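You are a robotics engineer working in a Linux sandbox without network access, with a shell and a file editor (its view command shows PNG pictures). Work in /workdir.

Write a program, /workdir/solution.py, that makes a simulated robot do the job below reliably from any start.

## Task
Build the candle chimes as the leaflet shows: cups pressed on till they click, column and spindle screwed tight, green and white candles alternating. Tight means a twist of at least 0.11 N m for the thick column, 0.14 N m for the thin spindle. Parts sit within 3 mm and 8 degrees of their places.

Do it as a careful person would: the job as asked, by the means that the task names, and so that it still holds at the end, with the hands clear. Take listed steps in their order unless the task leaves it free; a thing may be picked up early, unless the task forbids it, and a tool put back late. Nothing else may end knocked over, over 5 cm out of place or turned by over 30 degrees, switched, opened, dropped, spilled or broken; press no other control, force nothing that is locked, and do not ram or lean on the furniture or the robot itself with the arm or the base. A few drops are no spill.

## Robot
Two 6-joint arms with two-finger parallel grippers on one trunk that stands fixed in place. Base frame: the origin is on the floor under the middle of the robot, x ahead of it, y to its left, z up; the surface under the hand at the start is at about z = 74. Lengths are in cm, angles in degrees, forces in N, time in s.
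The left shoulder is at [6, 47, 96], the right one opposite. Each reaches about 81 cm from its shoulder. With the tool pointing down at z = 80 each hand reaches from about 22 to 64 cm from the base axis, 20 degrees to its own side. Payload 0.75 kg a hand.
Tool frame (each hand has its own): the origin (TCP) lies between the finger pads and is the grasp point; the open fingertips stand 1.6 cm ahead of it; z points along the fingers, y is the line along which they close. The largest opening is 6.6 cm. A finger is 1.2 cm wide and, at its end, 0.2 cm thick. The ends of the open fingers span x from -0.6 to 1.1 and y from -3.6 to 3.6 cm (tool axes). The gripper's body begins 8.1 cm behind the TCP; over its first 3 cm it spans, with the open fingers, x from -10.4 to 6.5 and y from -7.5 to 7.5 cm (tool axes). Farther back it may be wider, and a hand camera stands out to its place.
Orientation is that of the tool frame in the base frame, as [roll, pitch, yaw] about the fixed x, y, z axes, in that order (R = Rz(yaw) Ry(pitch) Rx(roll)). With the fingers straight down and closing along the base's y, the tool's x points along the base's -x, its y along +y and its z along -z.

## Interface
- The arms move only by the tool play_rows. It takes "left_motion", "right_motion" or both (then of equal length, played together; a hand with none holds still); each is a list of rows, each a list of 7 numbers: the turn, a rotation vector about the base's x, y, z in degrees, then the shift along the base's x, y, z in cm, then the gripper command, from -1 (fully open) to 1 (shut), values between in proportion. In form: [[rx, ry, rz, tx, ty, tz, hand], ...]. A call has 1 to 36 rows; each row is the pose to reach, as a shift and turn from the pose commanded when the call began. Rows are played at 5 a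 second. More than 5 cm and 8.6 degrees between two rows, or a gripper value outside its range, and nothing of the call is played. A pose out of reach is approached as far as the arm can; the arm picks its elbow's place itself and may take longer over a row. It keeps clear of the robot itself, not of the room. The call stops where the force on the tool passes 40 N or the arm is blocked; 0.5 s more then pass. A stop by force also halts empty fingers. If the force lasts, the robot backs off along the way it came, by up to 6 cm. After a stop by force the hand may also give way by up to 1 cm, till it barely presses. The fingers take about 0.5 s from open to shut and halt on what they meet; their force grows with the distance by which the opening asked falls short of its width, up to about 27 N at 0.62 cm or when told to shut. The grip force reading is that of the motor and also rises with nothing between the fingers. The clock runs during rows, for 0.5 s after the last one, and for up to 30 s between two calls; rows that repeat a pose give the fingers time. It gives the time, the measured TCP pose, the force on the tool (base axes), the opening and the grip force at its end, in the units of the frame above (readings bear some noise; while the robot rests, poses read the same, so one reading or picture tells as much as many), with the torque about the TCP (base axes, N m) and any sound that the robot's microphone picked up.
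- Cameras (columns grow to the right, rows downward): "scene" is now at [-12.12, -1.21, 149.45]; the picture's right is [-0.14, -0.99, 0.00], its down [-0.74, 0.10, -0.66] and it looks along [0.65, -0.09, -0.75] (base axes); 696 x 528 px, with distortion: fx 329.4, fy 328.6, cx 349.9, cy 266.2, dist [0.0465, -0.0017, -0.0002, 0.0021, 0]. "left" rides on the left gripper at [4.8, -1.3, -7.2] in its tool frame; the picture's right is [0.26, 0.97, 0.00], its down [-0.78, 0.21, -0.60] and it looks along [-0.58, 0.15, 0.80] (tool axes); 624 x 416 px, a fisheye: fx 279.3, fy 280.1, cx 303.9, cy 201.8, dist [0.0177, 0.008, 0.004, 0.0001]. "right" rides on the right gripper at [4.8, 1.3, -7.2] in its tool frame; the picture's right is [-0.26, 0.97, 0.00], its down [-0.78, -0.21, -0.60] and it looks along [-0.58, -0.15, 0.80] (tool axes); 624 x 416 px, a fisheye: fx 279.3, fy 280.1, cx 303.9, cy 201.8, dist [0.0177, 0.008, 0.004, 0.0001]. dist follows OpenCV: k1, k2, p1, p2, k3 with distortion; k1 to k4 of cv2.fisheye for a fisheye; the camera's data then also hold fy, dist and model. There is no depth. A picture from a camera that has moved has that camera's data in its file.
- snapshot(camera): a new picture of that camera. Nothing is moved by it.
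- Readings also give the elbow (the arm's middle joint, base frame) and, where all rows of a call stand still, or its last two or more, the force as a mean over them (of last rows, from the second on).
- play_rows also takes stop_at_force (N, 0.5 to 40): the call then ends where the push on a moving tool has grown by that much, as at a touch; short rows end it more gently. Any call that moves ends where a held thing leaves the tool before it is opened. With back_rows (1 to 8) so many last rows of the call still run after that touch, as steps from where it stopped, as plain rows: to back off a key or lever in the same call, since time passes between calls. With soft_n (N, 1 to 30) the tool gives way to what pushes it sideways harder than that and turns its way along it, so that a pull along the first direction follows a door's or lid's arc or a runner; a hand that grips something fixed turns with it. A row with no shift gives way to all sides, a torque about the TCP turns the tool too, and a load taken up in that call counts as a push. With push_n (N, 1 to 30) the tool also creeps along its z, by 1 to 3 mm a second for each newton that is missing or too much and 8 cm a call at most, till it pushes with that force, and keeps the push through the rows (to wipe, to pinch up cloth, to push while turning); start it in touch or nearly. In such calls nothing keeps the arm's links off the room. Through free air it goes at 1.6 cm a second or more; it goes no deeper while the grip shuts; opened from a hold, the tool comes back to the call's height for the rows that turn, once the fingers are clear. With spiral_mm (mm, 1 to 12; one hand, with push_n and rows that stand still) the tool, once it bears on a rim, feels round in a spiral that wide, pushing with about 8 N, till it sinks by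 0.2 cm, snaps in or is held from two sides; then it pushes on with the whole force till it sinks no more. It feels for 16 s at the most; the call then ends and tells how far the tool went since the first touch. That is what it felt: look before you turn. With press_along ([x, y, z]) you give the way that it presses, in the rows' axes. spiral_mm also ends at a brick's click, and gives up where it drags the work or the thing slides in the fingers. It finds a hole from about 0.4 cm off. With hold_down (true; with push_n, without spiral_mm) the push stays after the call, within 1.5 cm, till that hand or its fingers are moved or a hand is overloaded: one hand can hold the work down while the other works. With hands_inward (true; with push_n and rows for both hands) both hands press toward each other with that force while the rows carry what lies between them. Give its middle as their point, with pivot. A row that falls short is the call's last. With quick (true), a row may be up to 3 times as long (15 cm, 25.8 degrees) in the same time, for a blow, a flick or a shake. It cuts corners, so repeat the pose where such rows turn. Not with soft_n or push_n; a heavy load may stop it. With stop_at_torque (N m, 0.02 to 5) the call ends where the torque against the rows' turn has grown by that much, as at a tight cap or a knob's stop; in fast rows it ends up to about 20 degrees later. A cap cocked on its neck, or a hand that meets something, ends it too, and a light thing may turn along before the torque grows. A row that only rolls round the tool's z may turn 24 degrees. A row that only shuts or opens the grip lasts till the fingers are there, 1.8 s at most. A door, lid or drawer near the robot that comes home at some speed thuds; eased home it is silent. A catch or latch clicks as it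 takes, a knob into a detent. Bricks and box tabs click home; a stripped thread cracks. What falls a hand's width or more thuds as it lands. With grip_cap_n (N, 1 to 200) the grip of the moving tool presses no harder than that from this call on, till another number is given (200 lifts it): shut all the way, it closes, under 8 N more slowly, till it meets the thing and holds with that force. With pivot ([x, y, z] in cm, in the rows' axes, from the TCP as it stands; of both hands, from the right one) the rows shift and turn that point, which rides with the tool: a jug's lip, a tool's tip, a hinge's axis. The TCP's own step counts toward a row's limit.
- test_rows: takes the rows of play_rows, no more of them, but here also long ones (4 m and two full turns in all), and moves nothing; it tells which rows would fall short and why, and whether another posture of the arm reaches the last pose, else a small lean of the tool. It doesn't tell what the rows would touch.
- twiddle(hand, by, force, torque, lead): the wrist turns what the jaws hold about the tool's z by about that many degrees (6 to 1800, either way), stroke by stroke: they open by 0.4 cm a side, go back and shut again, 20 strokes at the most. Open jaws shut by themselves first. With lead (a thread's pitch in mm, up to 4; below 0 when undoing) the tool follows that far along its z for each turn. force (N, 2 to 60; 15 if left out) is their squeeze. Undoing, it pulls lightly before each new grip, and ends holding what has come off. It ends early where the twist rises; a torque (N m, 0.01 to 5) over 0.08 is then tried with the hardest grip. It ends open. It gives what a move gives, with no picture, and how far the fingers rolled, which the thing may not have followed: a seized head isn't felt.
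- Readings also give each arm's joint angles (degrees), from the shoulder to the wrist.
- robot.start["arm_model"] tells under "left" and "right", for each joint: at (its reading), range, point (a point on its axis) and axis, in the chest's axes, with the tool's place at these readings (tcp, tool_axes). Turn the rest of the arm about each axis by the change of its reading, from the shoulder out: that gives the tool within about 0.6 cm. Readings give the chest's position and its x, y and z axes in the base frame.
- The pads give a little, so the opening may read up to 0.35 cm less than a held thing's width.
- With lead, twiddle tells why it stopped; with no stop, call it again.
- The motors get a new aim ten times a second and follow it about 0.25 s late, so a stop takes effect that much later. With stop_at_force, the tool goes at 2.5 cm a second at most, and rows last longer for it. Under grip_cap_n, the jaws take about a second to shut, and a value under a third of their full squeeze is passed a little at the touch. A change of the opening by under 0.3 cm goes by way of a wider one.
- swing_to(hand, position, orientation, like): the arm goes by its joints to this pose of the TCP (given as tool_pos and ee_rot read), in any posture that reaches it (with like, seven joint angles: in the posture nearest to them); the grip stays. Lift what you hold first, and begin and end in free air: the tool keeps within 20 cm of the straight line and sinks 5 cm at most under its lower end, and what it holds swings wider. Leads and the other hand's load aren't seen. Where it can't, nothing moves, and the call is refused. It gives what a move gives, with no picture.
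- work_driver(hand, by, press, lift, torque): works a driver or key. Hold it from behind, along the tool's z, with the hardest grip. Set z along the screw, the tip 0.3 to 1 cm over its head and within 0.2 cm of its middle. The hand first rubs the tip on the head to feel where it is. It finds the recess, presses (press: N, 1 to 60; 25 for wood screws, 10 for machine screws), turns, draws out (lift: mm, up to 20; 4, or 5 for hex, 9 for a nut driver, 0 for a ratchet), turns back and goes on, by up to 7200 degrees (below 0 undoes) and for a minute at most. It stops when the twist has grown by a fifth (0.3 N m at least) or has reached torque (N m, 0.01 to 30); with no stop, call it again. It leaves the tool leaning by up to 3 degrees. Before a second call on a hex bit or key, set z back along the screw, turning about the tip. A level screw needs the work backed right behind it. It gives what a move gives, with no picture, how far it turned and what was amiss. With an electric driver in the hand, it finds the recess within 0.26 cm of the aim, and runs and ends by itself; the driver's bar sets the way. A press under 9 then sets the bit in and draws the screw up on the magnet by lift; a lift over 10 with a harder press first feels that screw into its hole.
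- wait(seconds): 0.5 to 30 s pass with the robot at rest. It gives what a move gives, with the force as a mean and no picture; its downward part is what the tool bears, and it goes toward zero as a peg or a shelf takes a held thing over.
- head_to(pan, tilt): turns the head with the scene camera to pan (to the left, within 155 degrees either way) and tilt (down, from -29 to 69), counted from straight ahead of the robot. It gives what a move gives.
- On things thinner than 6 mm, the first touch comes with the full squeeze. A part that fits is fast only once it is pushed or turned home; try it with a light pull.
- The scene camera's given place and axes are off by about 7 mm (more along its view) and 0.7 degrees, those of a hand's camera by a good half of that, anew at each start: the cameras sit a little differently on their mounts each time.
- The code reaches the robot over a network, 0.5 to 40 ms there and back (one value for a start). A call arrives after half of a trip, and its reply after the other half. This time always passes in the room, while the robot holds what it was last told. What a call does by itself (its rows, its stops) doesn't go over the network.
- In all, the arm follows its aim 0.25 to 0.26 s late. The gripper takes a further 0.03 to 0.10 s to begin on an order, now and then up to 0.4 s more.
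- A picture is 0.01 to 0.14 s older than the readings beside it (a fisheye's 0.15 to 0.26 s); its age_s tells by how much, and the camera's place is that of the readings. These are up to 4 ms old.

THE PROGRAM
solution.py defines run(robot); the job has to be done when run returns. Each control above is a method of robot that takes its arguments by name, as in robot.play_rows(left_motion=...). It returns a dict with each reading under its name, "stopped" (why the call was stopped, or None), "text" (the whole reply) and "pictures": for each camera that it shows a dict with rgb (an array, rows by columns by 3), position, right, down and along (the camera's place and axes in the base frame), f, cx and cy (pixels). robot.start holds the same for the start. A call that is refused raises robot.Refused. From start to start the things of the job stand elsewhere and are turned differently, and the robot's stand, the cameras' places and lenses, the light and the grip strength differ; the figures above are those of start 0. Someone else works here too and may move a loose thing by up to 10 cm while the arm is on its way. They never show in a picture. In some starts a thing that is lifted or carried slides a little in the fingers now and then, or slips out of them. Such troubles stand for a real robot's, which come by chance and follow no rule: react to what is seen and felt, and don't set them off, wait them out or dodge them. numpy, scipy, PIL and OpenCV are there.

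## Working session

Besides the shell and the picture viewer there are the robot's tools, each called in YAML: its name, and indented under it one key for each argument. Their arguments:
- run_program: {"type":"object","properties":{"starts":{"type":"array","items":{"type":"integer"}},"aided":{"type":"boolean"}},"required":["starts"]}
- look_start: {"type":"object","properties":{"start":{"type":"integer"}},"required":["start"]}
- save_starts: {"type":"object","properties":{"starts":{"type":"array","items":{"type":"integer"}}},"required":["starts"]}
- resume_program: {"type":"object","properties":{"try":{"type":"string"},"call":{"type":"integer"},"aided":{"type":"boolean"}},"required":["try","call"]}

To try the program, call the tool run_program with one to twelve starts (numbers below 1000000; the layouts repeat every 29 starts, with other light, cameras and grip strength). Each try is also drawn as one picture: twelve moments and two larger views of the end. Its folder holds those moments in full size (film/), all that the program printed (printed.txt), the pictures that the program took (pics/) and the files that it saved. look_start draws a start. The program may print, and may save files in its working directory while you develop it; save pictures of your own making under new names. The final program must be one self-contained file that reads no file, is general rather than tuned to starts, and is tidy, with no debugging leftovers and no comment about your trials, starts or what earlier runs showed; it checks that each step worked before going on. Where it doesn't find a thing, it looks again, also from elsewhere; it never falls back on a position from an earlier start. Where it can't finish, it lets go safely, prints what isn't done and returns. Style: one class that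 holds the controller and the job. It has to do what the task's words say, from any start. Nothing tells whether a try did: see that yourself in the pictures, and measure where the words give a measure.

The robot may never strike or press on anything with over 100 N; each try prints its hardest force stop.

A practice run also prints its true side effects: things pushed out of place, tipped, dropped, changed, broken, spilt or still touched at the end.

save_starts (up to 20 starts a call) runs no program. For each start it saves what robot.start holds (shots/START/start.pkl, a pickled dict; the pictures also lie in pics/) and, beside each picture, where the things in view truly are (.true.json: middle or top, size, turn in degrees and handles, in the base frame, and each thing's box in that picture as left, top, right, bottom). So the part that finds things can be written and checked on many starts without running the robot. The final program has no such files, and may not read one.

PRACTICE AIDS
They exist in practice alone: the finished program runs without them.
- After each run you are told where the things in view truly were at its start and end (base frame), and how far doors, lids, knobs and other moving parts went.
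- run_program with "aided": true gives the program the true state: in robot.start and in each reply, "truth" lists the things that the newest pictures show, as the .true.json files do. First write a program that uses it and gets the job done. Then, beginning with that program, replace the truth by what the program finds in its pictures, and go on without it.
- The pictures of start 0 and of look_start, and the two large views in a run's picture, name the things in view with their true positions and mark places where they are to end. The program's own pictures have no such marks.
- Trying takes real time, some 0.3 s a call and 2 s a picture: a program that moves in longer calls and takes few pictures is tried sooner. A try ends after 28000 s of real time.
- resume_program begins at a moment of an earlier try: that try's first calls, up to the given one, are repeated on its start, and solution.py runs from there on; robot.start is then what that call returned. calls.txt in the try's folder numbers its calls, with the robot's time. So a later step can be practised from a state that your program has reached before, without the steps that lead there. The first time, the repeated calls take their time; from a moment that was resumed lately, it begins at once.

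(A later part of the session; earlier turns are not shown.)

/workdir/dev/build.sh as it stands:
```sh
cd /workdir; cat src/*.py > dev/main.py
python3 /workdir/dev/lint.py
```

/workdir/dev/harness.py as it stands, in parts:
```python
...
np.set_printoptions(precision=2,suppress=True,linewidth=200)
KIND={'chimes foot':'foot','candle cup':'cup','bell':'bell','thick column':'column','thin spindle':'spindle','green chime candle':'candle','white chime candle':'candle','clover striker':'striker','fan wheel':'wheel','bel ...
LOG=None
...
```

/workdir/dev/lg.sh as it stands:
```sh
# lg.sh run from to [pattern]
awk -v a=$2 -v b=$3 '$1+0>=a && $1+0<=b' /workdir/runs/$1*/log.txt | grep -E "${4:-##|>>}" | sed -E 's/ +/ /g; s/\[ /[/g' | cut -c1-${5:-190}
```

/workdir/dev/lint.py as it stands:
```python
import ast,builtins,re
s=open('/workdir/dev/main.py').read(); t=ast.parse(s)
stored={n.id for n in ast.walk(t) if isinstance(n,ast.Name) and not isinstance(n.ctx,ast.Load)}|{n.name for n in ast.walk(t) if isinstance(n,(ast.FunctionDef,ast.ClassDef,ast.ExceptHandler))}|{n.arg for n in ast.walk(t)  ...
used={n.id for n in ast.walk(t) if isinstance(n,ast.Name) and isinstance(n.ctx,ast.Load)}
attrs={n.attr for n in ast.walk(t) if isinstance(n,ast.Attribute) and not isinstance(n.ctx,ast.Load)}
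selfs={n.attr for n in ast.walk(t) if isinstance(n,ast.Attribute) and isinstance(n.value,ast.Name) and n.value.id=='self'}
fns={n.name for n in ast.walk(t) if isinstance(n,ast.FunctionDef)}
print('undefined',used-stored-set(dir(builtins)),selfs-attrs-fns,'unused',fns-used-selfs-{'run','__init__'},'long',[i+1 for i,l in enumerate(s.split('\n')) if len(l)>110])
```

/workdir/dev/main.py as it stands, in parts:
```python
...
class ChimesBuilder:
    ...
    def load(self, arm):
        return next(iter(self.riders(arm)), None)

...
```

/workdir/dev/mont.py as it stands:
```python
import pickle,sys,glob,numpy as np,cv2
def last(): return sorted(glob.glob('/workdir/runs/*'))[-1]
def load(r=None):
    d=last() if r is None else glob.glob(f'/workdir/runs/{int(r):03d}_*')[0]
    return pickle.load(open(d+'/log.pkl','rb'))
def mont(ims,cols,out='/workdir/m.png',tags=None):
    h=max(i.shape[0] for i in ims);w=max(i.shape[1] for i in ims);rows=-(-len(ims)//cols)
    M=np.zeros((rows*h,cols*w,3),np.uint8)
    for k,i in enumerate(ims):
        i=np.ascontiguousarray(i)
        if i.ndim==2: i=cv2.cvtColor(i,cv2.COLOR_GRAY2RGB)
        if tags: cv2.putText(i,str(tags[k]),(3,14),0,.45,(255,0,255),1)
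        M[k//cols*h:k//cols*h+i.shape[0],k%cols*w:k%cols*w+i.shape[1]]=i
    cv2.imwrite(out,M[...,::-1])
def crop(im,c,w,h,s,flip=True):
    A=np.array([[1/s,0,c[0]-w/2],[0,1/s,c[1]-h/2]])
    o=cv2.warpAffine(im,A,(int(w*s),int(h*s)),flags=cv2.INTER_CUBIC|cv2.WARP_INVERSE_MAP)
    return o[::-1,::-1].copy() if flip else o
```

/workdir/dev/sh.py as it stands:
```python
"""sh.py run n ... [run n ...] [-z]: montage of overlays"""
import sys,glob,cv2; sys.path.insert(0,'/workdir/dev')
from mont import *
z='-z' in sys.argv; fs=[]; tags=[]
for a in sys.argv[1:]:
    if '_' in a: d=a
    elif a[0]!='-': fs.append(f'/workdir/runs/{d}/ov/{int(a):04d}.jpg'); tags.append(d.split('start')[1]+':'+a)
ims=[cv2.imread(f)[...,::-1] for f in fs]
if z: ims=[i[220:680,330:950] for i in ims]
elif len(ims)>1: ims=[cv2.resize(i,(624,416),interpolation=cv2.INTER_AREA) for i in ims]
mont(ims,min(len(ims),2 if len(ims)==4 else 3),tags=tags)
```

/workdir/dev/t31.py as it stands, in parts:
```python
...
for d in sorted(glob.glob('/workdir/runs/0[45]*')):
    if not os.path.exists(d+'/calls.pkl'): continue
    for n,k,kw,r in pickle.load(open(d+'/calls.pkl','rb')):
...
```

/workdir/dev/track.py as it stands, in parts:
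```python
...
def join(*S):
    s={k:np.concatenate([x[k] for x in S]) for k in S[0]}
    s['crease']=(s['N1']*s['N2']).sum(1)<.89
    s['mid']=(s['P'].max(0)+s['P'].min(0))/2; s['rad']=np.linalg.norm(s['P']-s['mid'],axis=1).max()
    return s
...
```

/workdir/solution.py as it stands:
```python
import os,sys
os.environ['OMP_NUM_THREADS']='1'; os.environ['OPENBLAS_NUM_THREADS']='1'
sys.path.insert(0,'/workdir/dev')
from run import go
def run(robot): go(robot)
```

```bash
cd /workdir; sh dev/lg.sh 068_start435011 473 512 'misfit|fit.*(candle 2|foot)|settle' 175 | sed -E 's/ yaw [-0-9.]+//' | head -70; python3 dev/sh.py 068_start435011 476 480 482 496 504 508
```

```text
474 fit ok sc 0.58 sur 2.8 vis 0.68 d 21 [0.06 -0.19 -0.04 -0.07 0.01 -0.09] foot 1 est [31.2 0.04 75.1 ] lean 0.0 | true [31.2, -0.1, 75.1] -89.0 0
474 fit ok sc 0.70 sur 1.4 vis 0.81 d 14 [-0.3 -0.82 -0.08 -0.08 -0.03 0.09] candle 2 est [27.58 -3.84 83.22] lean 0.5 | true [27.6, -4.0, 83.1] -155.0 2
474 misfit [0.12 4.01] lean 161 [1.0, -2.8, 4.4]
475 settle 1 [-0.32 -0.29 0.14 0.04 0.04 0.23]
476 fit ok sc 0.58 sur 3.3 vis 0.60 d 20 [-0.1 -0.35 -0.06 0.06 -0.04 0.03] foot 1 est [31.21 0.03 75.1 ] lean 0.0 | true [31.2, -0.1, 75.1] -89.0 0
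476 fit ok sc 0.65 sur 0.6 vis 0.81 d 14 [0.17 -0.45 0.05 -0.03 -0. 0.06] candle 2 est [27.52 -3.77 81.2 ] lean 0.7 | true [27.6, -3.9, 81.1] -155.0 2
476 misfit [0.11 1.98] lean 162 [-1.9, 3.1, 3.3]
480 settle 4 [0.41 0.09 0.01 0. 0.12 0.01]
482 fit BAD sc 0.26 sur 15.5 vis 0.60 d 18 [-0.67 0.48 0.35 -0.13 -0.16 -0.09] foot 1 est [31.2 0.02 75.1 ] lean 0.0 | true [31.2, -0.1, 75.1] -89.0 0
482 fit ok sc 0.59 sur 1.9 vis 0.63 d 13 [0.68 1.31 0.2 -0.17 0.06 0.05] candle 2 est [27.64 -3.75 79.82] lean 1.9 | true [27.7, -3.9, 79.7] -157.0 4
488 fit ok sc 0.61 sur 1.5 vis 0.63 d 23 [-0.08 -0.2 4.08 -0.16 0.3 -0.01] foot 1 est [31.38 0.03 75.1 ] lean 0.0 | true [31.2, -0.1, 75.1] -89.0 0
490 fit ok sc 0.59 sur 4.2 vis 0.80 d 23 [-0.11 0.08 0.04 -0.1 -0.18 -0.05] foot 1 est [31.37 0.02 75.1 ] lean 0.0 | true [31.2, -0.1, 75.1] -89.0 0
493 fit ok sc 0.56 sur 5.8 vis 0.67 d 20 [-0.03 -0.26 0.26 -0.16 -0.02 -0.08] foot 1 est [31.28 0.03 75.1 ] lean 0.0 | true [31.2, -0.1, 75.1] -89.0 0
493 fit ok sc 0.71 sur 0.8 vis 0.82 d 13 [-0.76 -1.16 -0.22 0.05 -0.09 0.07] candle 2 est [28.12 -3.73 82.75] lean 1.0 | true [28.2, -3.9, 82.5] -163.0 2
493 misfit [0.47 3.55] lean 162 [1.5, -3.5, 4.1]
495 settle 2 [0.14 -0.13 -0.02 -0.02 0.13 -0.23]
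496 fit ok sc 0.59 sur 1.6 vis 0.61 d 20 [0.09 -0.25 0.08 0.01 0.01 0.05] foot 1 est [31.27 0.03 75.1 ] lean 0.0 | true [31.2, -0.1, 75.1] -89.0 0
496 fit ok sc 0.64 sur 0.1 vis 0.83 d 13 [0.01 -0.13 0.01 -0.02 -0.01 0.03] candle 2 est [27.7 -3.9 81.61] lean 0.6 | true [27.8, -4.0, 81.4] -162.0 3
496 misfit [0.14 2.4 ] lean 162 [2.6, -9.9, -1.6]
500 settle 4 [0.16 0.07 -0.13 -0.06 0.06 -0.02]
502 fit ok sc 0.55 sur 1.6 vis 0.60 d 18 [-0. -0.15 -0.01 0.02 0.03 -0.06] foot 1 est [31.27 0.03 75.1 ] lean 0.0 | true [31.2, -0.1, 75.1] -89.0 0
502 fit ok sc 0.65 sur 0.2 vis 0.65 d 13 [0.23 0.36 0.07 -0.04 0.02 -0. ] candle 2 est [27.63 -3.85 79.89] lean 0.9 | true [27.7, -4.0, 79.6] -162.0 4
502 misfit [0.1 0.67] lean 162 [-0.4, 0.7, 5.1]
504 fit ok sc 0.55 sur 2.9 vis 0.61 d 18 [-0.07 -0.21 -0.03 0.08 -0.01 0.02] foot 1 est [31.29 0.03 75.1 ] lean 0.0 | true [31.2, -0.1, 75.1] -89.0 0
504 fit ok sc 0.63 sur 7.5 vis 0.62 d 13 [1.92 2.24 0.56 -0.22 0.18 0.04] candle 2 est [27.83 -3.89 79.48] lean 2.8 | true [27.9, -4.0, 79.2] -164.0 7
504 misfit [0.1 0.26] lean 159 [2.2, -11.2, 12.2]
506 fit ok sc 0.54 sur 0.5 vis 0.61 d 18 [0. -0.15 0.04 -0.01 0.01 -0. ] foot 1 est [31.27 0.03 75.1 ] lean 0.0 | true [31.2, -0.2, 75.1] -89.0 0
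506 fit ok sc 0.62 sur 3.1 vis 0.65 d 13 [1.18 2.02 0.31 -0.19 0.1 0.02] candle 2 est [27.82 -3.83 79.46] lean 2.6 | true [27.9, -4.0, 79.2] -165.0 8
506 misfit [0.09 0.26] lean 157 [2.5, -13.2, 1.5]
508 fit ok sc 0.54 sur 0.7 vis 0.60 d 18 [-0.06 -0.22 -0.03 0.01 -0.02 0. ] foot 1 est [31.26 0.03 75.1 ] lean 0.0 | true [31.2, -0.2, 75.1] -89.0 0
508 fit ok sc 0.62 sur 6.2 vis 0.65 d 13 [1.69 2.59 0.46 -0.26 0.15 0.05] candle 2 est [27.91 -3.84 79.44] lean 2.7 | true [27.9, -4.0, 79.2] -167.0 9
508 misfit [0.19 0.24] lean 154 [-0.8, -3.0, 19.4]
512 fit ok sc 0.59 sur 1.4 vis 0.74 d 20 [-0.01 -0.2 0.04 -0.04 0.03 0.03] foot 1 est [31.23 0.04 75.1 ] lean 0.0 | true [31.2, -0.2, 75.1] -89.0 0
512 fit ok sc 0.68 sur 8.9 vis 0.80 d 16 [0.66 3.29 0.02 0.04 0.02 0.28] candle 2 est [27.87 -3.77 79.47] lean 3.9 | true [27.9, -3.9, 79.2] -167.0 8[ WARN:0@0.019] global loadsave.cpp:275 findDecoder imread_('/workdir/runs/068_start435011/ov/0480.jpg'): can't open/read file: check file path/integrity
Traceback (most recent call last):
  File "/workdir/dev/sh.py", line 8, in <module>
    ims=[cv2.imread(f)[...,::-1] for f in fs]
         ~~~~~~~~~~~~~^^^^^^^^^^
TypeError: 'NoneType' object is not subscriptable
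```

```bash
cd /workdir; cat > dev/fin.py <<'E'
"""fin.py glob: last true state of parts per aided run"""
import sys,glob,pickle,numpy as np
for d in sorted(glob.glob('/workdir/runs/'+sys.argv[1])):
    try: C=pickle.load(open(d+'/calls.pkl','rb'))
    except FileNotFoundError: continue
    L=[]
    for n,k,kw,r in C[::-1][:120]:
        for t in r.get('truth') or []:
            same=[x for x in L if x['name']==t['name']]
            N={'green chime candle':2,'white chime candle':2,'bell':2,'clover striker':2,'candle cup':4}.get(t['name'],1)
            if len(same)<N and all(np.linalg.norm(np.subtract(x['centre'],t['centre']))>4 for x in same): L.append(t)
    g=lambda s:[x for x in L if x['name'].endswith(s)]
    f=g('foot')[0]; y=lambda s:g(s)[0]['yaw']
    w=lambda a,p:(a+p/2)%p-p/2
    print(d.split('/')[-1],'tilts',*[s[-6:]+':'+','.join(str(x['tilt']) for x in g(s)) for s in('candle','bell','striker','wheel','cup')],'bar %d wheel %d str %s'%(w(y('bar')-f['yaw'],90),w(y('wheel')-y('bar')-90,180),[int(w(x['yaw']-y('bar'),180)) for x in g('striker')]))
E
python3 dev/fin.py '06[3578]_*'
```

```text
063_start216 tilts candle:0,0,0,0 bell:0,0 triker:0,0 wheel:0 cup:0,0,0,0 bar 3 wheel -5 str [-3, -5]
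063_start217 tilts candle:0,0,0,0 bell:0,0 triker:0,0 wheel:0 cup:0,0,0,0 bar 3 wheel -3 str [-3, -2]
063_start218 tilts candle:0,0,0,0 bell:0,0 triker:0,0 wheel:0 cup:0,0,0,0 bar 3 wheel -1 str [-1, -2]
063_start219 tilts candle:0,0,0,0 bell:0,0 triker:0,0 wheel:0 cup:0,0,0,0 bar 3 wheel -2 str [0, -2]
063_start220 tilts candle:0,0,0,0 bell:0,0 triker:0,0 wheel:0 cup:0,0,0,0 bar 3 wheel -7 str [-8, -5]
063_start221 tilts candle:0,0,0,0 bell:0,0 triker:0,0 wheel:0 cup:0,0,0,0 bar 3 wheel -3 str [-1, -4]
063_start222 tilts candle:0,0,0,0 bell:0,0 triker:0,0 wheel:0 cup:0,0,0,0 bar 3 wheel 9 str [8, 9]
063_start223 tilts candle:0,0,0,0 bell:0,0 triker:0,0 wheel:0 cup:0,0,0,0 bar 3 wheel -5 str [-5, -4]
063_start224 tilts candle:0,0,0,0 bell:0,0 triker:0,0 wheel:0 cup:0,0,0,0 bar 3 wheel -3 str [-4, -1]
063_start225 tilts candle:0,0,0,0 bell:0,0 triker:0,0 wheel:0 cup:0,0,0,0 bar 4 wheel -8 str [-7, -9]
063_start226 tilts candle:0,0,0,0 bell:0,0 triker:0,0 wheel:0 cup:0,0,0,0 bar 3 wheel -1 str [-3, -2]
063_start227 tilts candle:0,0,0,0 bell:0,0 triker:0,0 wheel:0 cup:0,0,0,0 bar 3 wheel -4 str [-2, -3]
065_start240 tilts candle:0,0,0,0 bell:0,0 triker:0,0 wheel:0 cup:0,0,0,0 bar 2 wheel -2 str [-2, -3]
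065_start241 tilts candle:0,0,0,0 bell:0,0 triker:0,0 wheel:0 cup:0,0,0,0 bar 4 wheel -6 str [-5, -7]
065_start242 tilts candle:0,0,0,0 bell:0,0 triker:0,0 wheel:0 cup:0,0,0,0 bar 2 wheel -2 str [-3, -1]
065_start243 tilts candle:0,0,0,0 bell:0,0 triker:0,0 wheel:0 cup:0,0,0,0 bar 3 wheel -2 str [-3, -3]
065_start244 tilts candle:0,0,0,0 bell:0,0 triker:0,0 wheel:0 cup:0,0,0,0 bar 1 wheel -1 str [-1, 1]
065_start245 tilts candle:0,0,0,0 bell:0,0 triker:0,0 wheel:0 cup:0,0,0,0 bar 3 wheel -7 str [-6, -6]
065_start246 tilts candle:0,0,0,0 bell:0,0 triker:0,0 wheel:0 cup:0,0,0,0 bar 3 wheel -4 str [-4, -4]
065_start247 tilts candle:0,0,0,0 bell:0,0 triker:0,0 wheel:0 cup:0,0,0,0 bar 3 wheel -2 str [-2, -3]
065_start248 tilts candle:0,0,0,0 bell:0,0 triker:0,0 wheel:0 cup:0,0,0,0 bar 3 wheel -3 str [-2, -2]
065_start249 tilts candle:0,0,0,0 bell:0,0 triker:0,0 wheel:0 cup:0,0,0,0 bar 5 wheel -5 str [-7, -3]
065_start250 tilts candle:0,0,0,0 bell:0,0 triker:0,0 wheel:0 cup:0,0,0,0 bar 2 wheel -4 str [-3, -3]
065_start251 tilts candle:0,0,0,0 bell:0,0 triker:0,0 wheel:0 cup:0,0,0,0 bar 2 wheel -2 str [-2, -1]
067_start145024 tilts candle:0,0,0,0 bell:0,0 triker:0,0 wheel:0 cup:0,0,0,0 bar 3 wheel -4 str [-3, -3]
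067_start435011 tilts candle:0,0,0,0 bell:0,0 triker:1,1 wheel:0 cup:0,0,0,0 bar -11 wheel 18 str [10, 10]
067_start986019 tilts candle:0,0,0,0 bell:0,0 triker:0,0 wheel:0 cup:0,0,0,0 bar 3 wheel -2 str [-3, -2]
068_start145024 tilts candle:0,0,0,0 bell:0,0 triker:0,0 wheel:0 cup:0,0,0,0 bar 3 wheel -2 str [-1, -2]
068_start435011 tilts candle:0,0,0,0 bell:0,0 triker:0,0 wheel:0 cup:0,0,0,0 bar 3 wheel -2 str [-2, -3]
```

run_program:
  starts: [310001,310002,310003,310004,310005,310006,310007,310008,310009,310010,310011,310012]
  aided: true

```text
start 310001: the program ran to its end; ended at 1113 s after 624 calls; force stops 0; side effects: none; picture: runs/069_start310001/film.png
truly, at the start (base frame, cm): chimes foot middle [45.6, 7.4, 75.1], turned -79.0 degrees; green chime candle middle [49.1, 37.3, 77.6], turned -94.0 degrees; white chime candle middle [48.7, 32.3, 77.6], turned -94.0 degrees; green chime candle middle [48.4, 27.3, 77.6], turned -94.0 degrees; white chime candle middle [48.1, 22.4, 77.6], turned -94.0 degrees; bell bar middle [64.2, 5.7, 74.9], turned -143.0 degrees; bell middle [28.1, -4.9, 75.3], turned 62.0 degrees; bell middle [42.9, -35.4, 75.3], turned -124.0 degrees; fan wheel middle [64.6, -33.4, 75.7], turned 109.0 degrees; clover striker middle [53.8, -7.8, 79.0], turned -64.0 degrees; clover striker middle [56.4, -13.4, 79.0], turned -64.0 degrees; candle cup middle [63.3, 44.5, 75.4], turned -47.0 degrees; candle cup middle [37.9, 32.3, 75.4], turned -5.0 degrees; candle cup middle [59.5, 31.7, 75.4], turned -121.0 degrees; candle cup middle [56.1, 25.9, 75.4], turned 124.0 degrees; thick column middle [41.5, 44.0, 77.8], turned 15.0 degrees
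truly, at the end (base frame, cm): chimes foot middle [34.3, 4.6, 75.1], turned -75.0 degrees; green chime candle middle [38.8, 2.0, 79.2], turned 15.0 degrees; white chime candle middle [31.6, 0.1, 79.2], turned 74.0 degrees; green chime candle middle [29.8, 7.2, 79.2], turned 105.0 degrees; white chime candle middle [36.9, 9.1, 79.2], turned 150.0 degrees; bell bar middle [34.3, 4.7, 82.5], turned -72.0 degrees; bell middle [35.7, 0.4, 83.6], turned 155.0 degrees; bell middle [32.9, 8.9, 83.6], turned -105.0 degrees; fan wheel middle [34.2, 4.6, 90.3], turned -165.0 degrees; clover striker middle [40.8, 6.4, 87.8], turned -75.0 degrees; clover striker middle [27.5, 2.8, 87.8], turned -75.0 degrees; candle cup middle [31.7, 0.1, 76.2], turned -108.0 degrees; candle cup middle [36.9, 9.1, 76.2], turned -33.0 degrees; candle cup middle [38.8, 2.0, 76.2], turned -147.0 degrees; candle cup middle [29.8, 7.2, 76.2], turned 95.0 degrees; thick column middle [34.3, 4.6, 79.2], turned 132.0 degrees
61 foot 1 has shifted.
65 foot 1 is not where it was.
624 The chimes are built.
621:striker 624:clear_hands [0.26, 0.34] cpu 158

start 310002: the program ran to its end; ended at 1025 s after 583 calls; force stops 0; side effects: none; picture: runs/069_start310002/film.png
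truly, at the start (base frame, cm): chimes foot middle [44.0, -17.6, 75.1], turned 62.0 degrees; green chime candle middle [42.6, 11.6, 77.6], turned -82.0 degrees; white chime candle middle [43.3, 6.6, 77.6], turned -82.0 degrees; green chime candle middle [44.0, 1.7, 77.6], turned -82.0 degrees; white chime candle middle [44.7, -3.3, 77.6], turned -82.0 degrees; bell bar middle [27.0, -41.9, 75.6], turned 159.0 degrees; bell middle [28.5, -56.6, 75.3], turned -89.0 degrees; bell middle [28.2, -50.1, 75.3], turned -19.0 degrees; fan wheel middle [55.8, -57.2, 75.7], turned -20.0 degrees; clover striker middle [50.0, -34.2, 79.0], turned -106.0 degrees; clover striker middle [48.3, -40.1, 79.0], turned -106.0 degrees; candle cup middle [28.8, 23.3, 75.4], turned -95.0 degrees; candle cup middle [53.1, -0.9, 75.4], turned 45.0 degrees; candle cup middle [21.9, -11.6, 75.4], turned 71.0 degrees; candle cup middle [25.8, 4.3, 75.4], turned -91.0 degrees; thick column middle [37.0, 24.6, 77.8], turned -86.0 degrees
truly, at the end (base frame, cm): chimes foot middle [30.3, 0.6, 75.1], turned 57.0 degrees; green chime candle middle [35.5, 1.7, 79.2], turned 116.0 degrees; white chime candle middle [29.3, 5.8, 79.2], turned -138.0 degrees; green chime candle middle [25.2, -0.4, 79.2], turned -63.0 degrees; white chime candle middle [31.4, -4.5, 79.2], turned -63.0 degrees; bell bar middle [30.4, 0.6, 82.5], turned 150.0 degrees; bell middle [26.5, 2.9, 83.6], turned -74.0 degrees; bell middle [34.3, -1.6, 83.6], turned -55.0 degrees; fan wheel middle [30.3, 0.6, 90.3], turned 57.0 degrees; clover striker middle [34.1, 6.4, 87.8], turned 148.0 degrees; clover striker middle [26.5, -5.2, 87.8], turned -32.0 degrees; candle cup middle [25.2, -0.5, 76.2], turned 156.0 degrees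; candle cup middle [35.4, 1.7, 76.2], turned 57.0 degrees; candle cup middle [29.2, 5.7, 76.2], turned 69.0 degrees; candle cup middle [31.4, -4.5, 76.2], turned -109.0 degrees; thick column middle [30.3, 0.6, 79.2], turned 124.0 degrees
344 bell 2 is not where it was.
583 The chimes are built.
580:striker 583:clear_hands [0.3, 0.31] cpu 141

start 310003: the program ran to its end; ended at 969 s after 557 calls; force stops 0; side effects: none; picture: runs/069_start310003/film.png
truly, at the start (base frame, cm): chimes foot middle [48.2, -11.4, 75.1], turned -167.0 degrees; green chime candle middle [46.7, 22.0, 77.6], turned -127.0 degrees; white chime candle middle [43.7, 18.0, 77.6], turned -127.0 degrees; green chime candle middle [40.8, 13.9, 77.6], turned -127.0 degrees; white chime candle middle [37.8, 9.9, 77.6], turned -127.0 degrees; bell bar middle [23.0, -40.5, 74.9], turned 99.0 degrees; bell middle [24.1, -22.3, 75.3], turned -111.0 degrees; bell middle [30.8, -44.9, 75.3], turned -11.0 degrees; fan wheel middle [52.4, -50.5, 75.7], turned -173.0 degrees; clover striker middle [57.3, -27.9, 79.0], turned -106.0 degrees; clover striker middle [55.5, -33.8, 79.0], turned -106.0 degrees; candle cup middle [32.7, -0.5, 75.4], turned 122.0 degrees; candle cup middle [62.2, 27.4, 75.4], turned 113.0 degrees; candle cup middle [52.2, 21.0, 75.4], turned -96.0 degrees; candle cup middle [30.9, 22.1, 75.4], turned 41.0 degrees; thick column middle [27.7, 14.7, 77.8], turned -34.0 degrees
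truly, at the end (base frame, cm): chimes foot middle [31.7, 1.3, 75.1], turned -165.0 degrees; green chime candle middle [27.2, 3.9, 79.2], turned -1.0 degrees; white chime candle middle [34.4, 5.7, 79.2], turned -30.0 degrees; green chime candle middle [36.3, -1.4, 79.2], turned 134.0 degrees; white chime candle middle [29.0, -3.3, 79.2], turned -76.0 degrees; bell bar middle [31.7, 1.3, 82.5], turned -72.0 degrees; bell middle [30.3, 5.5, 83.6], turned -93.0 degrees; bell middle [33.1, -3.0, 83.6], turned 19.0 degrees; fan wheel middle [31.6, 1.3, 90.3], turned 11.0 degrees; clover striker middle [38.3, 2.6, 87.8], turned -78.0 degrees; clover striker middle [24.8, 0.0, 87.8], turned -78.0 degrees; candle cup middle [29.0, -3.2, 76.2], turned 142.0 degrees; candle cup middle [34.3, 5.8, 76.2], turned 39.0 degrees; candle cup middle [27.2, 3.9, 76.2], turned -129.0 degrees; candle cup middle [36.2, -1.4, 76.2], turned 25.0 degrees; thick column middle [31.7, 1.3, 79.2], turned -175.0 degrees
557 The chimes are built.
554:striker 557:clear_hands [0.31, 0.5] cpu 143

start 310004: the program ran to its end; ended at 1155 s after 630 calls; force stops 0; side effects: none; picture: runs/069_start310004/film.png
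truly, at the start (base frame, cm): chimes foot middle [25.4, 19.8, 75.1], turned -27.0 degrees; green chime candle middle [50.0, 38.1, 77.6], turned -81.0 degrees; white chime candle middle [50.8, 33.2, 77.6], turned -81.0 degrees; green chime candle middle [51.6, 28.3, 77.6], turned -81.0 degrees; white chime candle middle [52.4, 23.3, 77.6], turned -81.0 degrees; bell bar middle [27.8, -7.7, 74.9], turned 5.0 degrees; bell middle [22.3, -34.5, 75.3], turned 53.0 degrees; bell middle [31.6, -29.0, 75.3], turned 30.0 degrees; fan wheel middle [49.8, -33.9, 75.7], turned -163.0 degrees; clover striker middle [49.0, -5.2, 79.0], turned -72.0 degrees; clover striker middle [50.7, -11.0, 79.0], turned -72.0 degrees; candle cup middle [27.1, 3.0, 75.4], turned 169.0 degrees; candle cup middle [44.0, 36.6, 75.4], turned 149.0 degrees; candle cup middle [24.8, 41.9, 75.4], turned -96.0 degrees; candle cup middle [42.9, 21.3, 75.4], turned -47.0 degrees; thick column middle [21.9, 35.0, 77.8], turned 45.0 degrees
truly, at the end (base frame, cm): chimes foot middle [31.7, 5.5, 75.1], turned -33.0 degrees; green chime candle middle [26.6, 4.3, 79.2], turned 11.0 degrees; white chime candle middle [32.7, 0.3, 79.2], turned 177.0 degrees; green chime candle middle [36.8, 6.5, 79.2], turned -127.0 degrees; white chime candle middle [30.7, 10.6, 79.2], turned 102.0 degrees; bell bar middle [31.7, 5.4, 82.5], turned -30.0 degrees; bell middle [27.8, 7.8, 83.6], turned -96.0 degrees; bell middle [35.5, 3.2, 83.6], turned -120.0 degrees; fan wheel middle [31.6, 5.5, 90.3], turned -125.0 degrees; clover striker middle [27.7, -0.3, 87.8], turned -34.0 degrees; clover striker middle [35.6, 11.0, 87.8], turned -32.0 degrees; candle cup middle [36.8, 6.5, 76.2], turned 124.0 degrees; candle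 cup middle [26.6, 4.4, 76.2], turned 85.0 degrees; candle cup middle [32.8, 0.3, 76.2], turned -67.0 degrees; candle cup middle [30.6, 10.6, 76.2], turned -81.0 degrees; thick column middle [31.7, 5.5, 79.2], turned -41.0 degrees
100 cup 4 has not gone onto its seat.
119 foot 1 is not where it was.
141 cup 2 is not where it was.
272 bar 1 has left the fingers.
594 striker 1 has not gone onto its seat.
630 The chimes are built.
627:striker 630:clear_hands [0.28, 0.24] cpu 167

start 310005: the program ran to its end; ended at 944 s after 565 calls; force stops 0; side effects: none; picture: runs/069_start310005/film.png
truly, at the start (base frame, cm): chimes foot middle [52.1, 3.0, 75.1], turned 167.0 degrees; green chime candle middle [55.2, 30.9, 77.6], turned -91.0 degrees; white chime candle middle [55.2, 25.9, 77.6], turned -91.0 degrees; green chime candle middle [55.1, 20.9, 77.6], turned -91.0 degrees; white chime candle middle [55.0, 15.9, 77.6], turned -91.0 degrees; bell bar middle [62.8, -34.6, 74.9], turned -47.0 degrees; bell middle [35.3, -15.6, 75.3], turned 164.0 degrees; bell middle [36.7, -7.3, 75.3], turned 63.0 degrees; fan wheel middle [47.8, -43.9, 75.7], turned -64.0 degrees; clover striker middle [51.7, -20.1, 79.0], turned -54.0 degrees; clover striker middle [55.3, -25.0, 79.0], turned -54.0 degrees; candle cup middle [44.8, 17.2, 75.4], turned -120.0 degrees; candle cup middle [38.3, 28.9, 75.4], turned -69.0 degrees; candle cup middle [35.1, 22.8, 75.4], turned -84.0 degrees; candle cup middle [34.6, 7.6, 75.4], turned 36.0 degrees; thick column middle [58.1, 38.0, 77.8], turned 71.0 degrees
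truly, at the end (base frame, cm): chimes foot middle [33.4, 6.3, 75.1], turned 160.0 degrees; green chime candle middle [35.6, 1.5, 79.2], turned 85.0 degrees; white chime candle middle [28.6, 4.1, 79.2], turned -20.0 degrees; green chime candle middle [31.1, 11.1, 79.2], turned -65.0 degrees; white chime candle middle [38.2, 8.5, 79.2], turned 100.0 degrees; bell bar middle [33.3, 6.4, 82.5], turned 73.0 degrees; bell middle [32.0, 2.2, 83.6], turned 177.0 degrees; bell middle [34.7, 10.7, 83.6], turned 32.0 degrees; fan wheel middle [33.3, 6.3, 90.3], turned -18.0 degrees; clover striker middle [39.8, 4.2, 87.8], turned 72.0 degrees; clover striker middle [26.8, 8.4, 87.8], turned 71.0 degrees; candle cup middle [38.1, 8.5, 76.2], turned -140.0 degrees; candle cup middle [28.6, 4.1, 76.2], turned -114.0 degrees; candle cup middle [31.2, 11.1, 76.2], turned -107.0 degrees; candle cup middle [35.6, 1.6, 76.2], turned 32.0 degrees; thick column middle [33.4, 6.3, 79.2], turned 103.0 degrees
565 The chimes are built.
562:striker 565:clear_hands [0.44, 0.38] cpu 128

start 310006: the program ran to its end; ended at 1166 s after 667 calls; force stops 0; side effects: none; picture: runs/069_start310006/film.png
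truly, at the start (base frame, cm): chimes foot middle [57.4, -3.3, 75.1], turned -26.0 degrees; green chime candle middle [47.3, 27.1, 77.6], turned -89.0 degrees; white chime candle middle [47.4, 22.1, 77.6], turned -89.0 degrees; green chime candle middle [47.5, 17.1, 77.6], turned -89.0 degrees; white chime candle middle [47.6, 12.1, 77.6], turned -89.0 degrees; bell bar middle [34.9, -4.1, 74.9], turned -44.0 degrees; bell middle [38.9, -28.5, 75.3], turned -129.0 degrees; bell middle [56.3, -25.3, 75.3], turned 23.0 degrees; fan wheel middle [60.4, -47.5, 75.7], turned -180.0 degrees; clover striker middle [62.4, -19.4, 79.0], turned -82.0 degrees; clover striker middle [63.2, -25.4, 79.0], turned -82.0 degrees; candle cup middle [53.9, 31.5, 75.4], turned 47.0 degrees; candle cup middle [43.5, 36.6, 75.4], turned -118.0 degrees; candle cup middle [58.7, 11.2, 75.4], turned 95.0 degrees; candle cup middle [61.9, 43.8, 75.4], turned 0.0 degrees; thick column middle [34.7, 3.8, 77.8], turned -10.0 degrees
truly, at the end (base frame, cm): chimes foot middle [39.7, 5.2, 75.1], turned -28.0 degrees; green chime candle middle [44.7, 6.8, 79.2], turned 63.0 degrees; white chime candle middle [38.2, 10.2, 79.2], turned -164.0 degrees; green chime candle middle [34.8, 3.7, 79.2], turned -57.0 degrees; white chime candle middle [41.3, 0.3, 79.2], turned -12.0 degrees; bell bar middle [39.8, 5.2, 82.5], turned -25.0 degrees; bell middle [35.8, 7.1, 83.6], turned 9.0 degrees; bell middle [43.9, 3.3, 83.6], turned 109.0 degrees; fan wheel middle [39.8, 5.2, 90.3], turned -117.0 degrees; clover striker middle [36.6, -0.8, 87.8], turned 151.0 degrees; clover striker middle [43.0, 11.4, 87.8], turned -27.0 degrees; candle cup middle [34.8, 3.7, 76.2], turned 7.0 degrees; candle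 cup middle [44.7, 6.8, 76.2], turned -125.0 degrees; candle cup middle [41.3, 0.2, 76.2], turned 78.0 degrees; candle cup middle [38.2, 10.2, 76.2], turned -43.0 degrees; thick column middle [39.7, 5.2, 79.2], turned 138.0 degrees
61 foot 1 is not where it was.
565 striker 1 has not gone onto its seat.
577 striker 1 has not gone onto its seat.
623 striker 2 has not gone onto its seat.
667 The chimes are built.
664:striker 667:clear_hands [0.28, 0.34] cpu 178

start 310007: the program ran to its end; ended at 1214 s after 697 calls; force stops 0; side effects: none; picture: runs/069_start310007/film.png
truly, at the start (base frame, cm): chimes foot middle [52.5, 3.8, 75.1], turned -175.0 degrees; green chime candle middle [57.1, 32.1, 77.6], turned -97.0 degrees; white chime candle middle [56.5, 27.1, 77.6], turned -97.0 degrees; green chime candle middle [55.9, 22.1, 77.6], turned -97.0 degrees; white chime candle middle [55.3, 17.2, 77.6], turned -97.0 degrees; bell bar middle [35.4, -16.2, 76.1], turned -116.0 degrees; bell middle [41.3, -32.6, 75.3], turned -142.0 degrees; bell middle [32.4, 5.9, 75.3], turned 68.0 degrees; fan wheel middle [58.8, -48.5, 75.7], turned -126.0 degrees; clover striker middle [54.6, -24.7, 79.0], turned -75.0 degrees; clover striker middle [56.1, -30.6, 79.0], turned -75.0 degrees; candle cup middle [46.7, 23.5, 75.4], turned 24.0 degrees; candle cup middle [48.6, 33.5, 75.4], turned 153.0 degrees; candle cup middle [53.9, -17.5, 75.4], turned -128.0 degrees; candle cup middle [30.0, 19.5, 75.4], turned 76.0 degrees; thick column middle [62.0, 17.4, 77.8], turned 65.0 degrees
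truly, at the end (base frame, cm): chimes foot middle [32.7, 2.8, 75.1], turned -179.0 degrees; green chime candle middle [36.5, -1.0, 79.2], turned 46.0 degrees; white chime candle middle [29.0, -1.0, 79.2], turned -15.0 degrees; green chime candle middle [29.0, 6.4, 79.2], turned 15.0 degrees; white chime candle middle [36.4, 6.5, 79.2], turned 136.0 degrees; bell bar middle [32.7, 2.7, 82.5], turned -86.0 degrees; bell middle [32.4, 7.1, 83.6], turned -77.0 degrees; bell middle [33.0, -1.8, 83.6], turned 72.0 degrees; fan wheel middle [32.7, 2.7, 90.3], turned 178.0 degrees; clover striker middle [25.8, 2.9, 87.8], turned -92.0 degrees; clover striker middle [39.6, 2.4, 87.8], turned 89.0 degrees; candle cup middle [29.0, 6.4, 76.2], turned -6.0 degrees; candle cup middle [29.1, -1.0, 76.2], turned 112.0 degrees; candle cup middle [36.5, -0.9, 76.2], turned -65.0 degrees; candle cup middle [36.4, 6.5, 76.2], turned 70.0 degrees; thick column middle [32.7, 2.8, 79.2], turned -78.0 degrees
114 cup 4 has left the fingers.
139 the fingers have missed cup 4.
242 column 1 has left the fingers.
697 The chimes are built.
694:striker 697:clear_hands [0.26, 0.28] cpu 193

start 310008: the program ran to its end; ended at 1095 s after 637 calls; force stops 0; side effects: none; picture: runs/069_start310008/film.png
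truly, at the start (base frame, cm): chimes foot middle [55.1, 3.7, 75.1], turned 149.0 degrees; green chime candle middle [52.7, 42.1, 77.6], turned -81.0 degrees; white chime candle middle [53.4, 37.2, 77.6], turned -81.0 degrees; green chime candle middle [54.2, 32.2, 77.6], turned -81.0 degrees; white chime candle middle [54.9, 27.3, 77.6], turned -81.0 degrees; bell bar middle [54.9, -27.6, 74.9], turned 150.0 degrees; bell middle [34.1, -27.7, 75.3], turned -6.0 degrees; bell middle [35.6, -7.7, 75.3], turned 23.0 degrees; fan wheel middle [42.1, -42.3, 75.7], turned 165.0 degrees; clover striker middle [57.3, -14.5, 79.0], turned -86.0 degrees; clover striker middle [57.7, -20.5, 79.0], turned -86.0 degrees; candle cup middle [33.9, 39.1, 75.4], turned -11.0 degrees; candle cup middle [25.6, 7.8, 75.4], turned 170.0 degrees; candle cup middle [32.7, 5.1, 75.4], turned 123.0 degrees; candle cup middle [74.5, 29.3, 75.4], turned 47.0 degrees; thick column middle [46.4, 20.2, 77.8], turned -140.0 degrees
truly, at the end (base frame, cm): chimes foot middle [35.9, 5.7, 75.1], turned 145.0 degrees; green chime candle middle [36.8, 0.6, 79.2], turned 69.0 degrees; white chime candle middle [30.7, 4.8, 79.2], turned -7.0 degrees; green chime candle middle [35.0, 10.8, 79.2], turned -66.0 degrees; white chime candle middle [41.1, 6.6, 79.2], turned 70.0 degrees; bell bar middle [35.9, 5.7, 82.5], turned -122.0 degrees; bell middle [38.3, 9.5, 83.6], turned -52.0 degrees; bell middle [33.6, 2.0, 83.6], turned 19.0 degrees; fan wheel middle [35.9, 5.7, 90.3], turned -36.0 degrees; clover striker middle [30.3, 9.8, 87.8], turned -127.0 degrees; clover striker middle [41.6, 1.7, 87.8], turned -124.0 degrees; candle cup middle [30.7, 4.9, 76.2], turned -56.0 degrees; candle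 cup middle [35.0, 10.9, 76.2], turned -179.0 degrees; candle cup middle [41.0, 6.6, 76.2], turned 135.0 degrees; candle cup middle [36.8, 0.6, 76.2], turned -22.0 degrees; thick column middle [35.9, 5.7, 79.2], turned 30.0 degrees
254 bar 1 has left the fingers.
384 bell 2 is not where it was.
637 The chimes are built.
634:striker 637:clear_hands [0.37, 0.46] cpu 163

start 310009: the program ran to its end; ended at 995 s after 583 calls; force stops 0; side effects: none; picture: runs/069_start310009/film.png
truly, at the start (base frame, cm): chimes foot middle [25.8, -4.9, 75.1], turned 35.0 degrees; green chime candle middle [37.4, 32.1, 77.6], turned -65.0 degrees; white chime candle middle [39.6, 27.6, 77.6], turned -65.0 degrees; green chime candle middle [41.7, 23.1, 77.6], turned -65.0 degrees; white chime candle middle [43.9, 18.6, 77.6], turned -65.0 degrees; bell bar middle [33.7, -23.1, 74.9], turned 107.0 degrees; bell middle [28.4, -32.8, 75.3], turned 96.0 degrees; bell middle [31.8, -43.0, 75.3], turned -110.0 degrees; fan wheel middle [49.6, -47.2, 75.7], turned 3.0 degrees; clover striker middle [49.4, -22.0, 79.0], turned -104.0 degrees; clover striker middle [47.8, -27.9, 79.0], turned -104.0 degrees; candle cup middle [47.1, -7.9, 75.4], turned -79.0 degrees; candle cup middle [24.6, 34.5, 75.4], turned -12.0 degrees; candle cup middle [54.5, -3.0, 75.4], turned 109.0 degrees; candle cup middle [28.2, 15.7, 75.4], turned -141.0 degrees; thick column middle [57.7, 11.8, 77.8], turned 40.0 degrees
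truly, at the end (base frame, cm): chimes foot middle [30.9, 1.2, 75.1], turned 37.0 degrees; green chime candle middle [36.1, 0.4, 79.2], turned 52.0 degrees; white chime candle middle [30.1, -3.9, 79.2], turned 126.0 degrees; green chime candle middle [25.7, 2.0, 79.2], turned 172.0 degrees; white chime candle middle [31.7, 6.3, 79.2], turned 67.0 degrees; bell bar middle [31.0, 1.2, 82.5], turned 130.0 degrees; bell middle [33.9, -2.2, 83.6], turned 76.0 degrees; bell middle [28.1, 4.7, 83.6], turned 126.0 degrees; fan wheel middle [30.9, 1.2, 90.3], turned 32.0 degrees; clover striker middle [25.1, -2.5, 87.8], turned -58.0 degrees; clover striker middle [36.7, 4.8, 87.8], turned 123.0 degrees; candle cup middle [25.7, 1.9, 76.2], turned 5.0 degrees; candle cup middle [30.2, -4.0, 76.2], turned 52.0 degrees; candle cup middle [36.1, 0.5, 76.2], turned 118.0 degrees; candle cup middle [31.6, 6.4, 76.2], turned -149.0 degrees; thick column middle [30.9, 1.2, 79.2], turned 178.0 degrees
494 wheel 1 is not where it was.
583 The chimes are built.
580:striker 583:clear_hands [0.32, 0.46] cpu 145

start 310010: the program ran to its end; ended at 1005 s after 587 calls; force stops 0; side effects: none; picture: runs/069_start310010/film.png
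truly, at the start (base frame, cm): chimes foot middle [38.9, -5.7, 75.1], turned -80.0 degrees; green chime candle middle [41.4, 27.6, 77.6], turned -103.0 degrees; white chime candle middle [40.4, 22.7, 77.6], turned -103.0 degrees; green chime candle middle [39.3, 17.8, 77.6], turned -103.0 degrees; white chime candle middle [38.2, 12.9, 77.6], turned -103.0 degrees; bell bar middle [58.5, -4.9, 74.9], turned -23.0 degrees; bell middle [25.5, -13.5, 75.3], turned -169.0 degrees; bell middle [62.7, -27.3, 75.3], turned -63.0 degrees; fan wheel middle [47.2, -44.7, 75.7], turned 172.0 degrees; clover striker middle [46.2, -21.0, 79.0], turned -87.0 degrees; clover striker middle [46.4, -27.1, 79.0], turned -87.0 degrees; candle cup middle [61.7, 1.5, 75.4], turned 8.0 degrees; candle cup middle [25.4, 31.1, 75.4], turned 167.0 degrees; candle cup middle [30.7, 7.8, 75.4], turned -4.0 degrees; candle cup middle [49.6, 22.0, 75.4], turned 1.0 degrees; thick column middle [32.2, 19.4, 77.8], turned -47.0 degrees
truly, at the end (base frame, cm): chimes foot middle [29.8, 1.3, 75.1], turned -82.0 degrees; green chime candle middle [25.7, 4.4, 79.2], turned 83.0 degrees; white chime candle middle [33.0, 5.4, 79.2], turned -23.0 degrees; green chime candle middle [34.0, -1.8, 79.2], turned 142.0 degrees; white chime candle middle [26.6, -2.9, 79.2], turned -81.0 degrees; bell bar middle [29.7, 1.4, 82.5], turned -79.0 degrees; bell middle [30.6, -3.0, 83.6], turned 98.0 degrees; bell middle [28.9, 5.7, 83.6], turned -48.0 degrees; fan wheel middle [29.9, 1.3, 90.3], turned -172.0 degrees; clover striker middle [36.8, 2.2, 87.8], turned -82.0 degrees; clover striker middle [23.1, 0.4, 87.8], turned -82.0 degrees; candle cup middle [34.0, -1.8, 76.2], turned -45.0 degrees;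 candle cup middle [25.6, 4.5, 76.2], turned 145.0 degrees; candle cup middle [26.7, -2.9, 76.2], turned 136.0 degrees; candle cup middle [33.0, 5.5, 76.2], turned -21.0 degrees; thick column middle [29.8, 1.3, 79.2], turned -158.0 degrees
384 bell 1 is not where it was.
587 The chimes are built.
584:striker 587:clear_hands [0.24, 0.28] cpu 147

start 310011: the program ran to its end; ended at 1136 s after 676 calls; force stops 0; side effects: none; picture: runs/069_start310011/film.png
truly, at the start (base frame, cm): chimes foot middle [43.2, -11.2, 75.1], turned 100.0 degrees; green chime candle middle [47.7, 20.2, 77.6], turned -102.0 degrees; white chime candle middle [46.6, 15.3, 77.6], turned -102.0 degrees; green chime candle middle [45.6, 10.4, 77.6], turned -102.0 degrees; white chime candle middle [44.5, 5.6, 77.6], turned -102.0 degrees; bell bar middle [28.7, -39.9, 74.9], turned -122.0 degrees; bell middle [31.3, -28.2, 75.3], turned 40.0 degrees; bell middle [29.5, -11.3, 75.3], turned 131.0 degrees; fan wheel middle [54.0, -41.3, 75.7], turned -106.0 degrees; clover striker middle [59.4, -15.4, 79.0], turned -80.0 degrees; clover striker middle [60.3, -21.4, 79.0], turned -80.0 degrees; candle cup middle [49.3, 30.3, 75.4], turned -38.0 degrees; candle cup middle [38.4, 10.2, 75.4], turned -167.0 degrees; candle cup middle [59.0, 6.2, 75.4], turned 16.0 degrees; candle cup middle [64.5, -3.1, 75.4], turned 169.0 degrees; thick column middle [62.0, 28.1, 77.8], turned -10.0 degrees
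truly, at the end (base frame, cm): chimes foot middle [32.5, 4.4, 75.1], turned 94.0 degrees; green chime candle middle [36.5, 1.0, 79.2], turned 20.0 degrees; white chime candle middle [29.1, 0.4, 79.2], turned 4.0 degrees; green chime candle middle [28.6, 7.9, 79.2], turned 72.0 degrees; white chime candle middle [35.9, 8.3, 79.2], turned 139.0 degrees; bell bar middle [32.4, 4.4, 82.5], turned 97.0 degrees; bell middle [32.9, -0.1, 83.6], turned 63.0 degrees; bell middle [31.9, 8.8, 83.6], turned 138.0 degrees; fan wheel middle [32.5, 4.4, 90.3], turned 0.0 degrees; clover striker middle [39.3, 4.5, 87.8], turned -88.0 degrees; clover striker middle [25.6, 4.3, 87.8], turned -90.0 degrees; candle cup middle [29.1, 0.5, 76.2], turned -94.0 degrees; candle cup middle [35.9, 8.4, 76.2], turned 177.0 degrees; candle cup middle [28.6, 7.8, 76.2], turned -154.0 degrees; candle cup middle [36.5, 1.0, 76.2], turned 162.0 degrees; thick column middle [32.5, 4.4, 79.2], turned -104.0 degrees
174 cup 4 has not gone onto its seat.
189 cup 4 has not gone onto its seat.
676 The chimes are built.
673:striker 676:clear_hands [0.29, 0.46] cpu 150

start 310012: the program ran to its end; ended at 941 s after 569 calls; force stops 0; side effects: none; picture: runs/069_start310012/film.png
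truly, at the start (base frame, cm): chimes foot middle [38.1, -11.7, 75.1], turned 110.0 degrees; green chime candle middle [43.5, 17.1, 77.6], turned -98.0 degrees; white chime candle middle [42.8, 12.2, 77.6], turned -98.0 degrees; green chime candle middle [42.1, 7.2, 77.6], turned -98.0 degrees; white chime candle middle [41.5, 2.3, 77.6], turned -98.0 degrees; bell bar middle [35.0, -27.6, 76.0], turned -20.0 degrees; bell middle [51.6, -17.6, 75.3], turned -87.0 degrees; bell middle [51.6, -27.0, 75.3], turned 103.0 degrees; fan wheel middle [46.9, -53.2, 75.7], turned 133.0 degrees; clover striker middle [45.6, -27.9, 79.0], turned -91.0 degrees; clover striker middle [45.4, -33.9, 79.0], turned -91.0 degrees; candle cup middle [33.0, 14.3, 75.4], turned -130.0 degrees; candle cup middle [22.9, 5.3, 75.4], turned -133.0 degrees; candle cup middle [21.2, -4.8, 75.4], turned -110.0 degrees; candle cup middle [51.5, 7.9, 75.4], turned -64.0 degrees; thick column middle [58.1, 23.5, 77.8], turned 0.0 degrees
truly, at the end (base frame, cm): chimes foot middle [30.3, 1.2, 75.1], turned 107.0 degrees; green chime candle middle [25.7, 3.7, 79.2], turned 33.0 degrees; white chime candle middle [32.8, 5.7, 79.2], turned 48.0 degrees; green chime candle middle [34.9, -1.3, 79.2], turned 122.0 degrees; white chime candle middle [27.8, -3.4, 79.2], turned -163.0 degrees; bell bar middle [30.3, 1.2, 82.5], turned 110.0 degrees; bell middle [28.8, 5.5, 83.6], turned 37.0 degrees; bell middle [31.8, -3.0, 83.6], turned 48.0 degrees; fan wheel middle [30.3, 1.2, 90.3], turned -169.0 degrees; clover striker middle [37.0, 2.5, 87.8], turned 102.0 degrees; clover striker middle [23.4, -0.2, 87.8], turned -78.0 degrees; candle cup middle [34.9, -1.3, 76.2], turned -142.0 degrees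; candle cup middle [27.8, -3.4, 76.2], turned -146.0 degrees; candle cup middle [32.8, 5.8, 76.2], turned -171.0 degrees; candle cup middle [25.7, 3.7, 76.2], turned -123.0 degrees; thick column middle [30.3, 1.2, 79.2], turned -102.0 degrees
569 The chimes are built.
566:striker 569:clear_hands [0.23, 0.27] cpu 135
```

```bash
cd /workdir; python3 dev/fin.py '069_*' | cut -c5-; sh dev/build.sh; cp dev/main.py solution.py; cp dev/main.py dev/final_070.py; cp -r src dev/src_070; grep -nE "open\(|pickle|truth|import " solution.py
```

```text
start310001 tilts candle:0,0,0,0 bell:0,0 triker:0,0 wheel:0 cup:0,0,0,0 bar 3 wheel -3 str [-3, -3]
start310002 tilts candle:0,0,0,0 bell:0,0 triker:0,0 wheel:0 cup:0,0,0,0 bar 3 wheel -3 str [-2, -2]
start310003 tilts candle:0,0,0,0 bell:0,0 triker:0,0 wheel:0 cup:0,0,0,0 bar 3 wheel -7 str [-6, -6]
start310004 tilts candle:0,0,0,0 bell:0,0 triker:0,0 wheel:0 cup:0,0,0,0 bar 3 wheel -5 str [-4, -2]
start310005 tilts candle:0,0,0,0 bell:0,0 triker:0,0 wheel:0 cup:0,0,0,0 bar 3 wheel -1 str [-1, -2]
start310006 tilts candle:0,0,0,0 bell:0,0 triker:0,0 wheel:0 cup:0,0,0,0 bar 3 wheel -2 str [-4, -2]
start310007 tilts candle:0,0,0,0 bell:0,0 triker:0,0 wheel:0 cup:0,0,0,0 bar 3 wheel -6 str [-6, -5]
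start310008 tilts candle:0,0,0,0 bell:0,0 triker:0,0 wheel:0 cup:0,0,0,0 bar 3 wheel -4 str [-5, -2]
start310009 tilts candle:0,0,0,0 bell:0,0 triker:0,0 wheel:0 cup:0,0,0,0 bar 3 wheel -8 str [-8, -7]
start310010 tilts candle:0,0,0,0 bell:0,0 triker:0,0 wheel:0 cup:0,0,0,0 bar 3 wheel -3 str [-3, -3]
start310011 tilts candle:0,0,0,0 bell:0,0 triker:0,0 wheel:0 cup:0,0,0,0 bar 3 wheel -7 str [-5, -7]
start310012 tilts candle:0,0,0,0 bell:0,0 triker:0,0 wheel:0 cup:0,0,0,0 bar 3 wheel -9 str [-8, -8]
undefined set() set() unused {'work'} long []
7:import itertools
8:from types import SimpleNamespace
10:import cv2
11:import numpy as np
```

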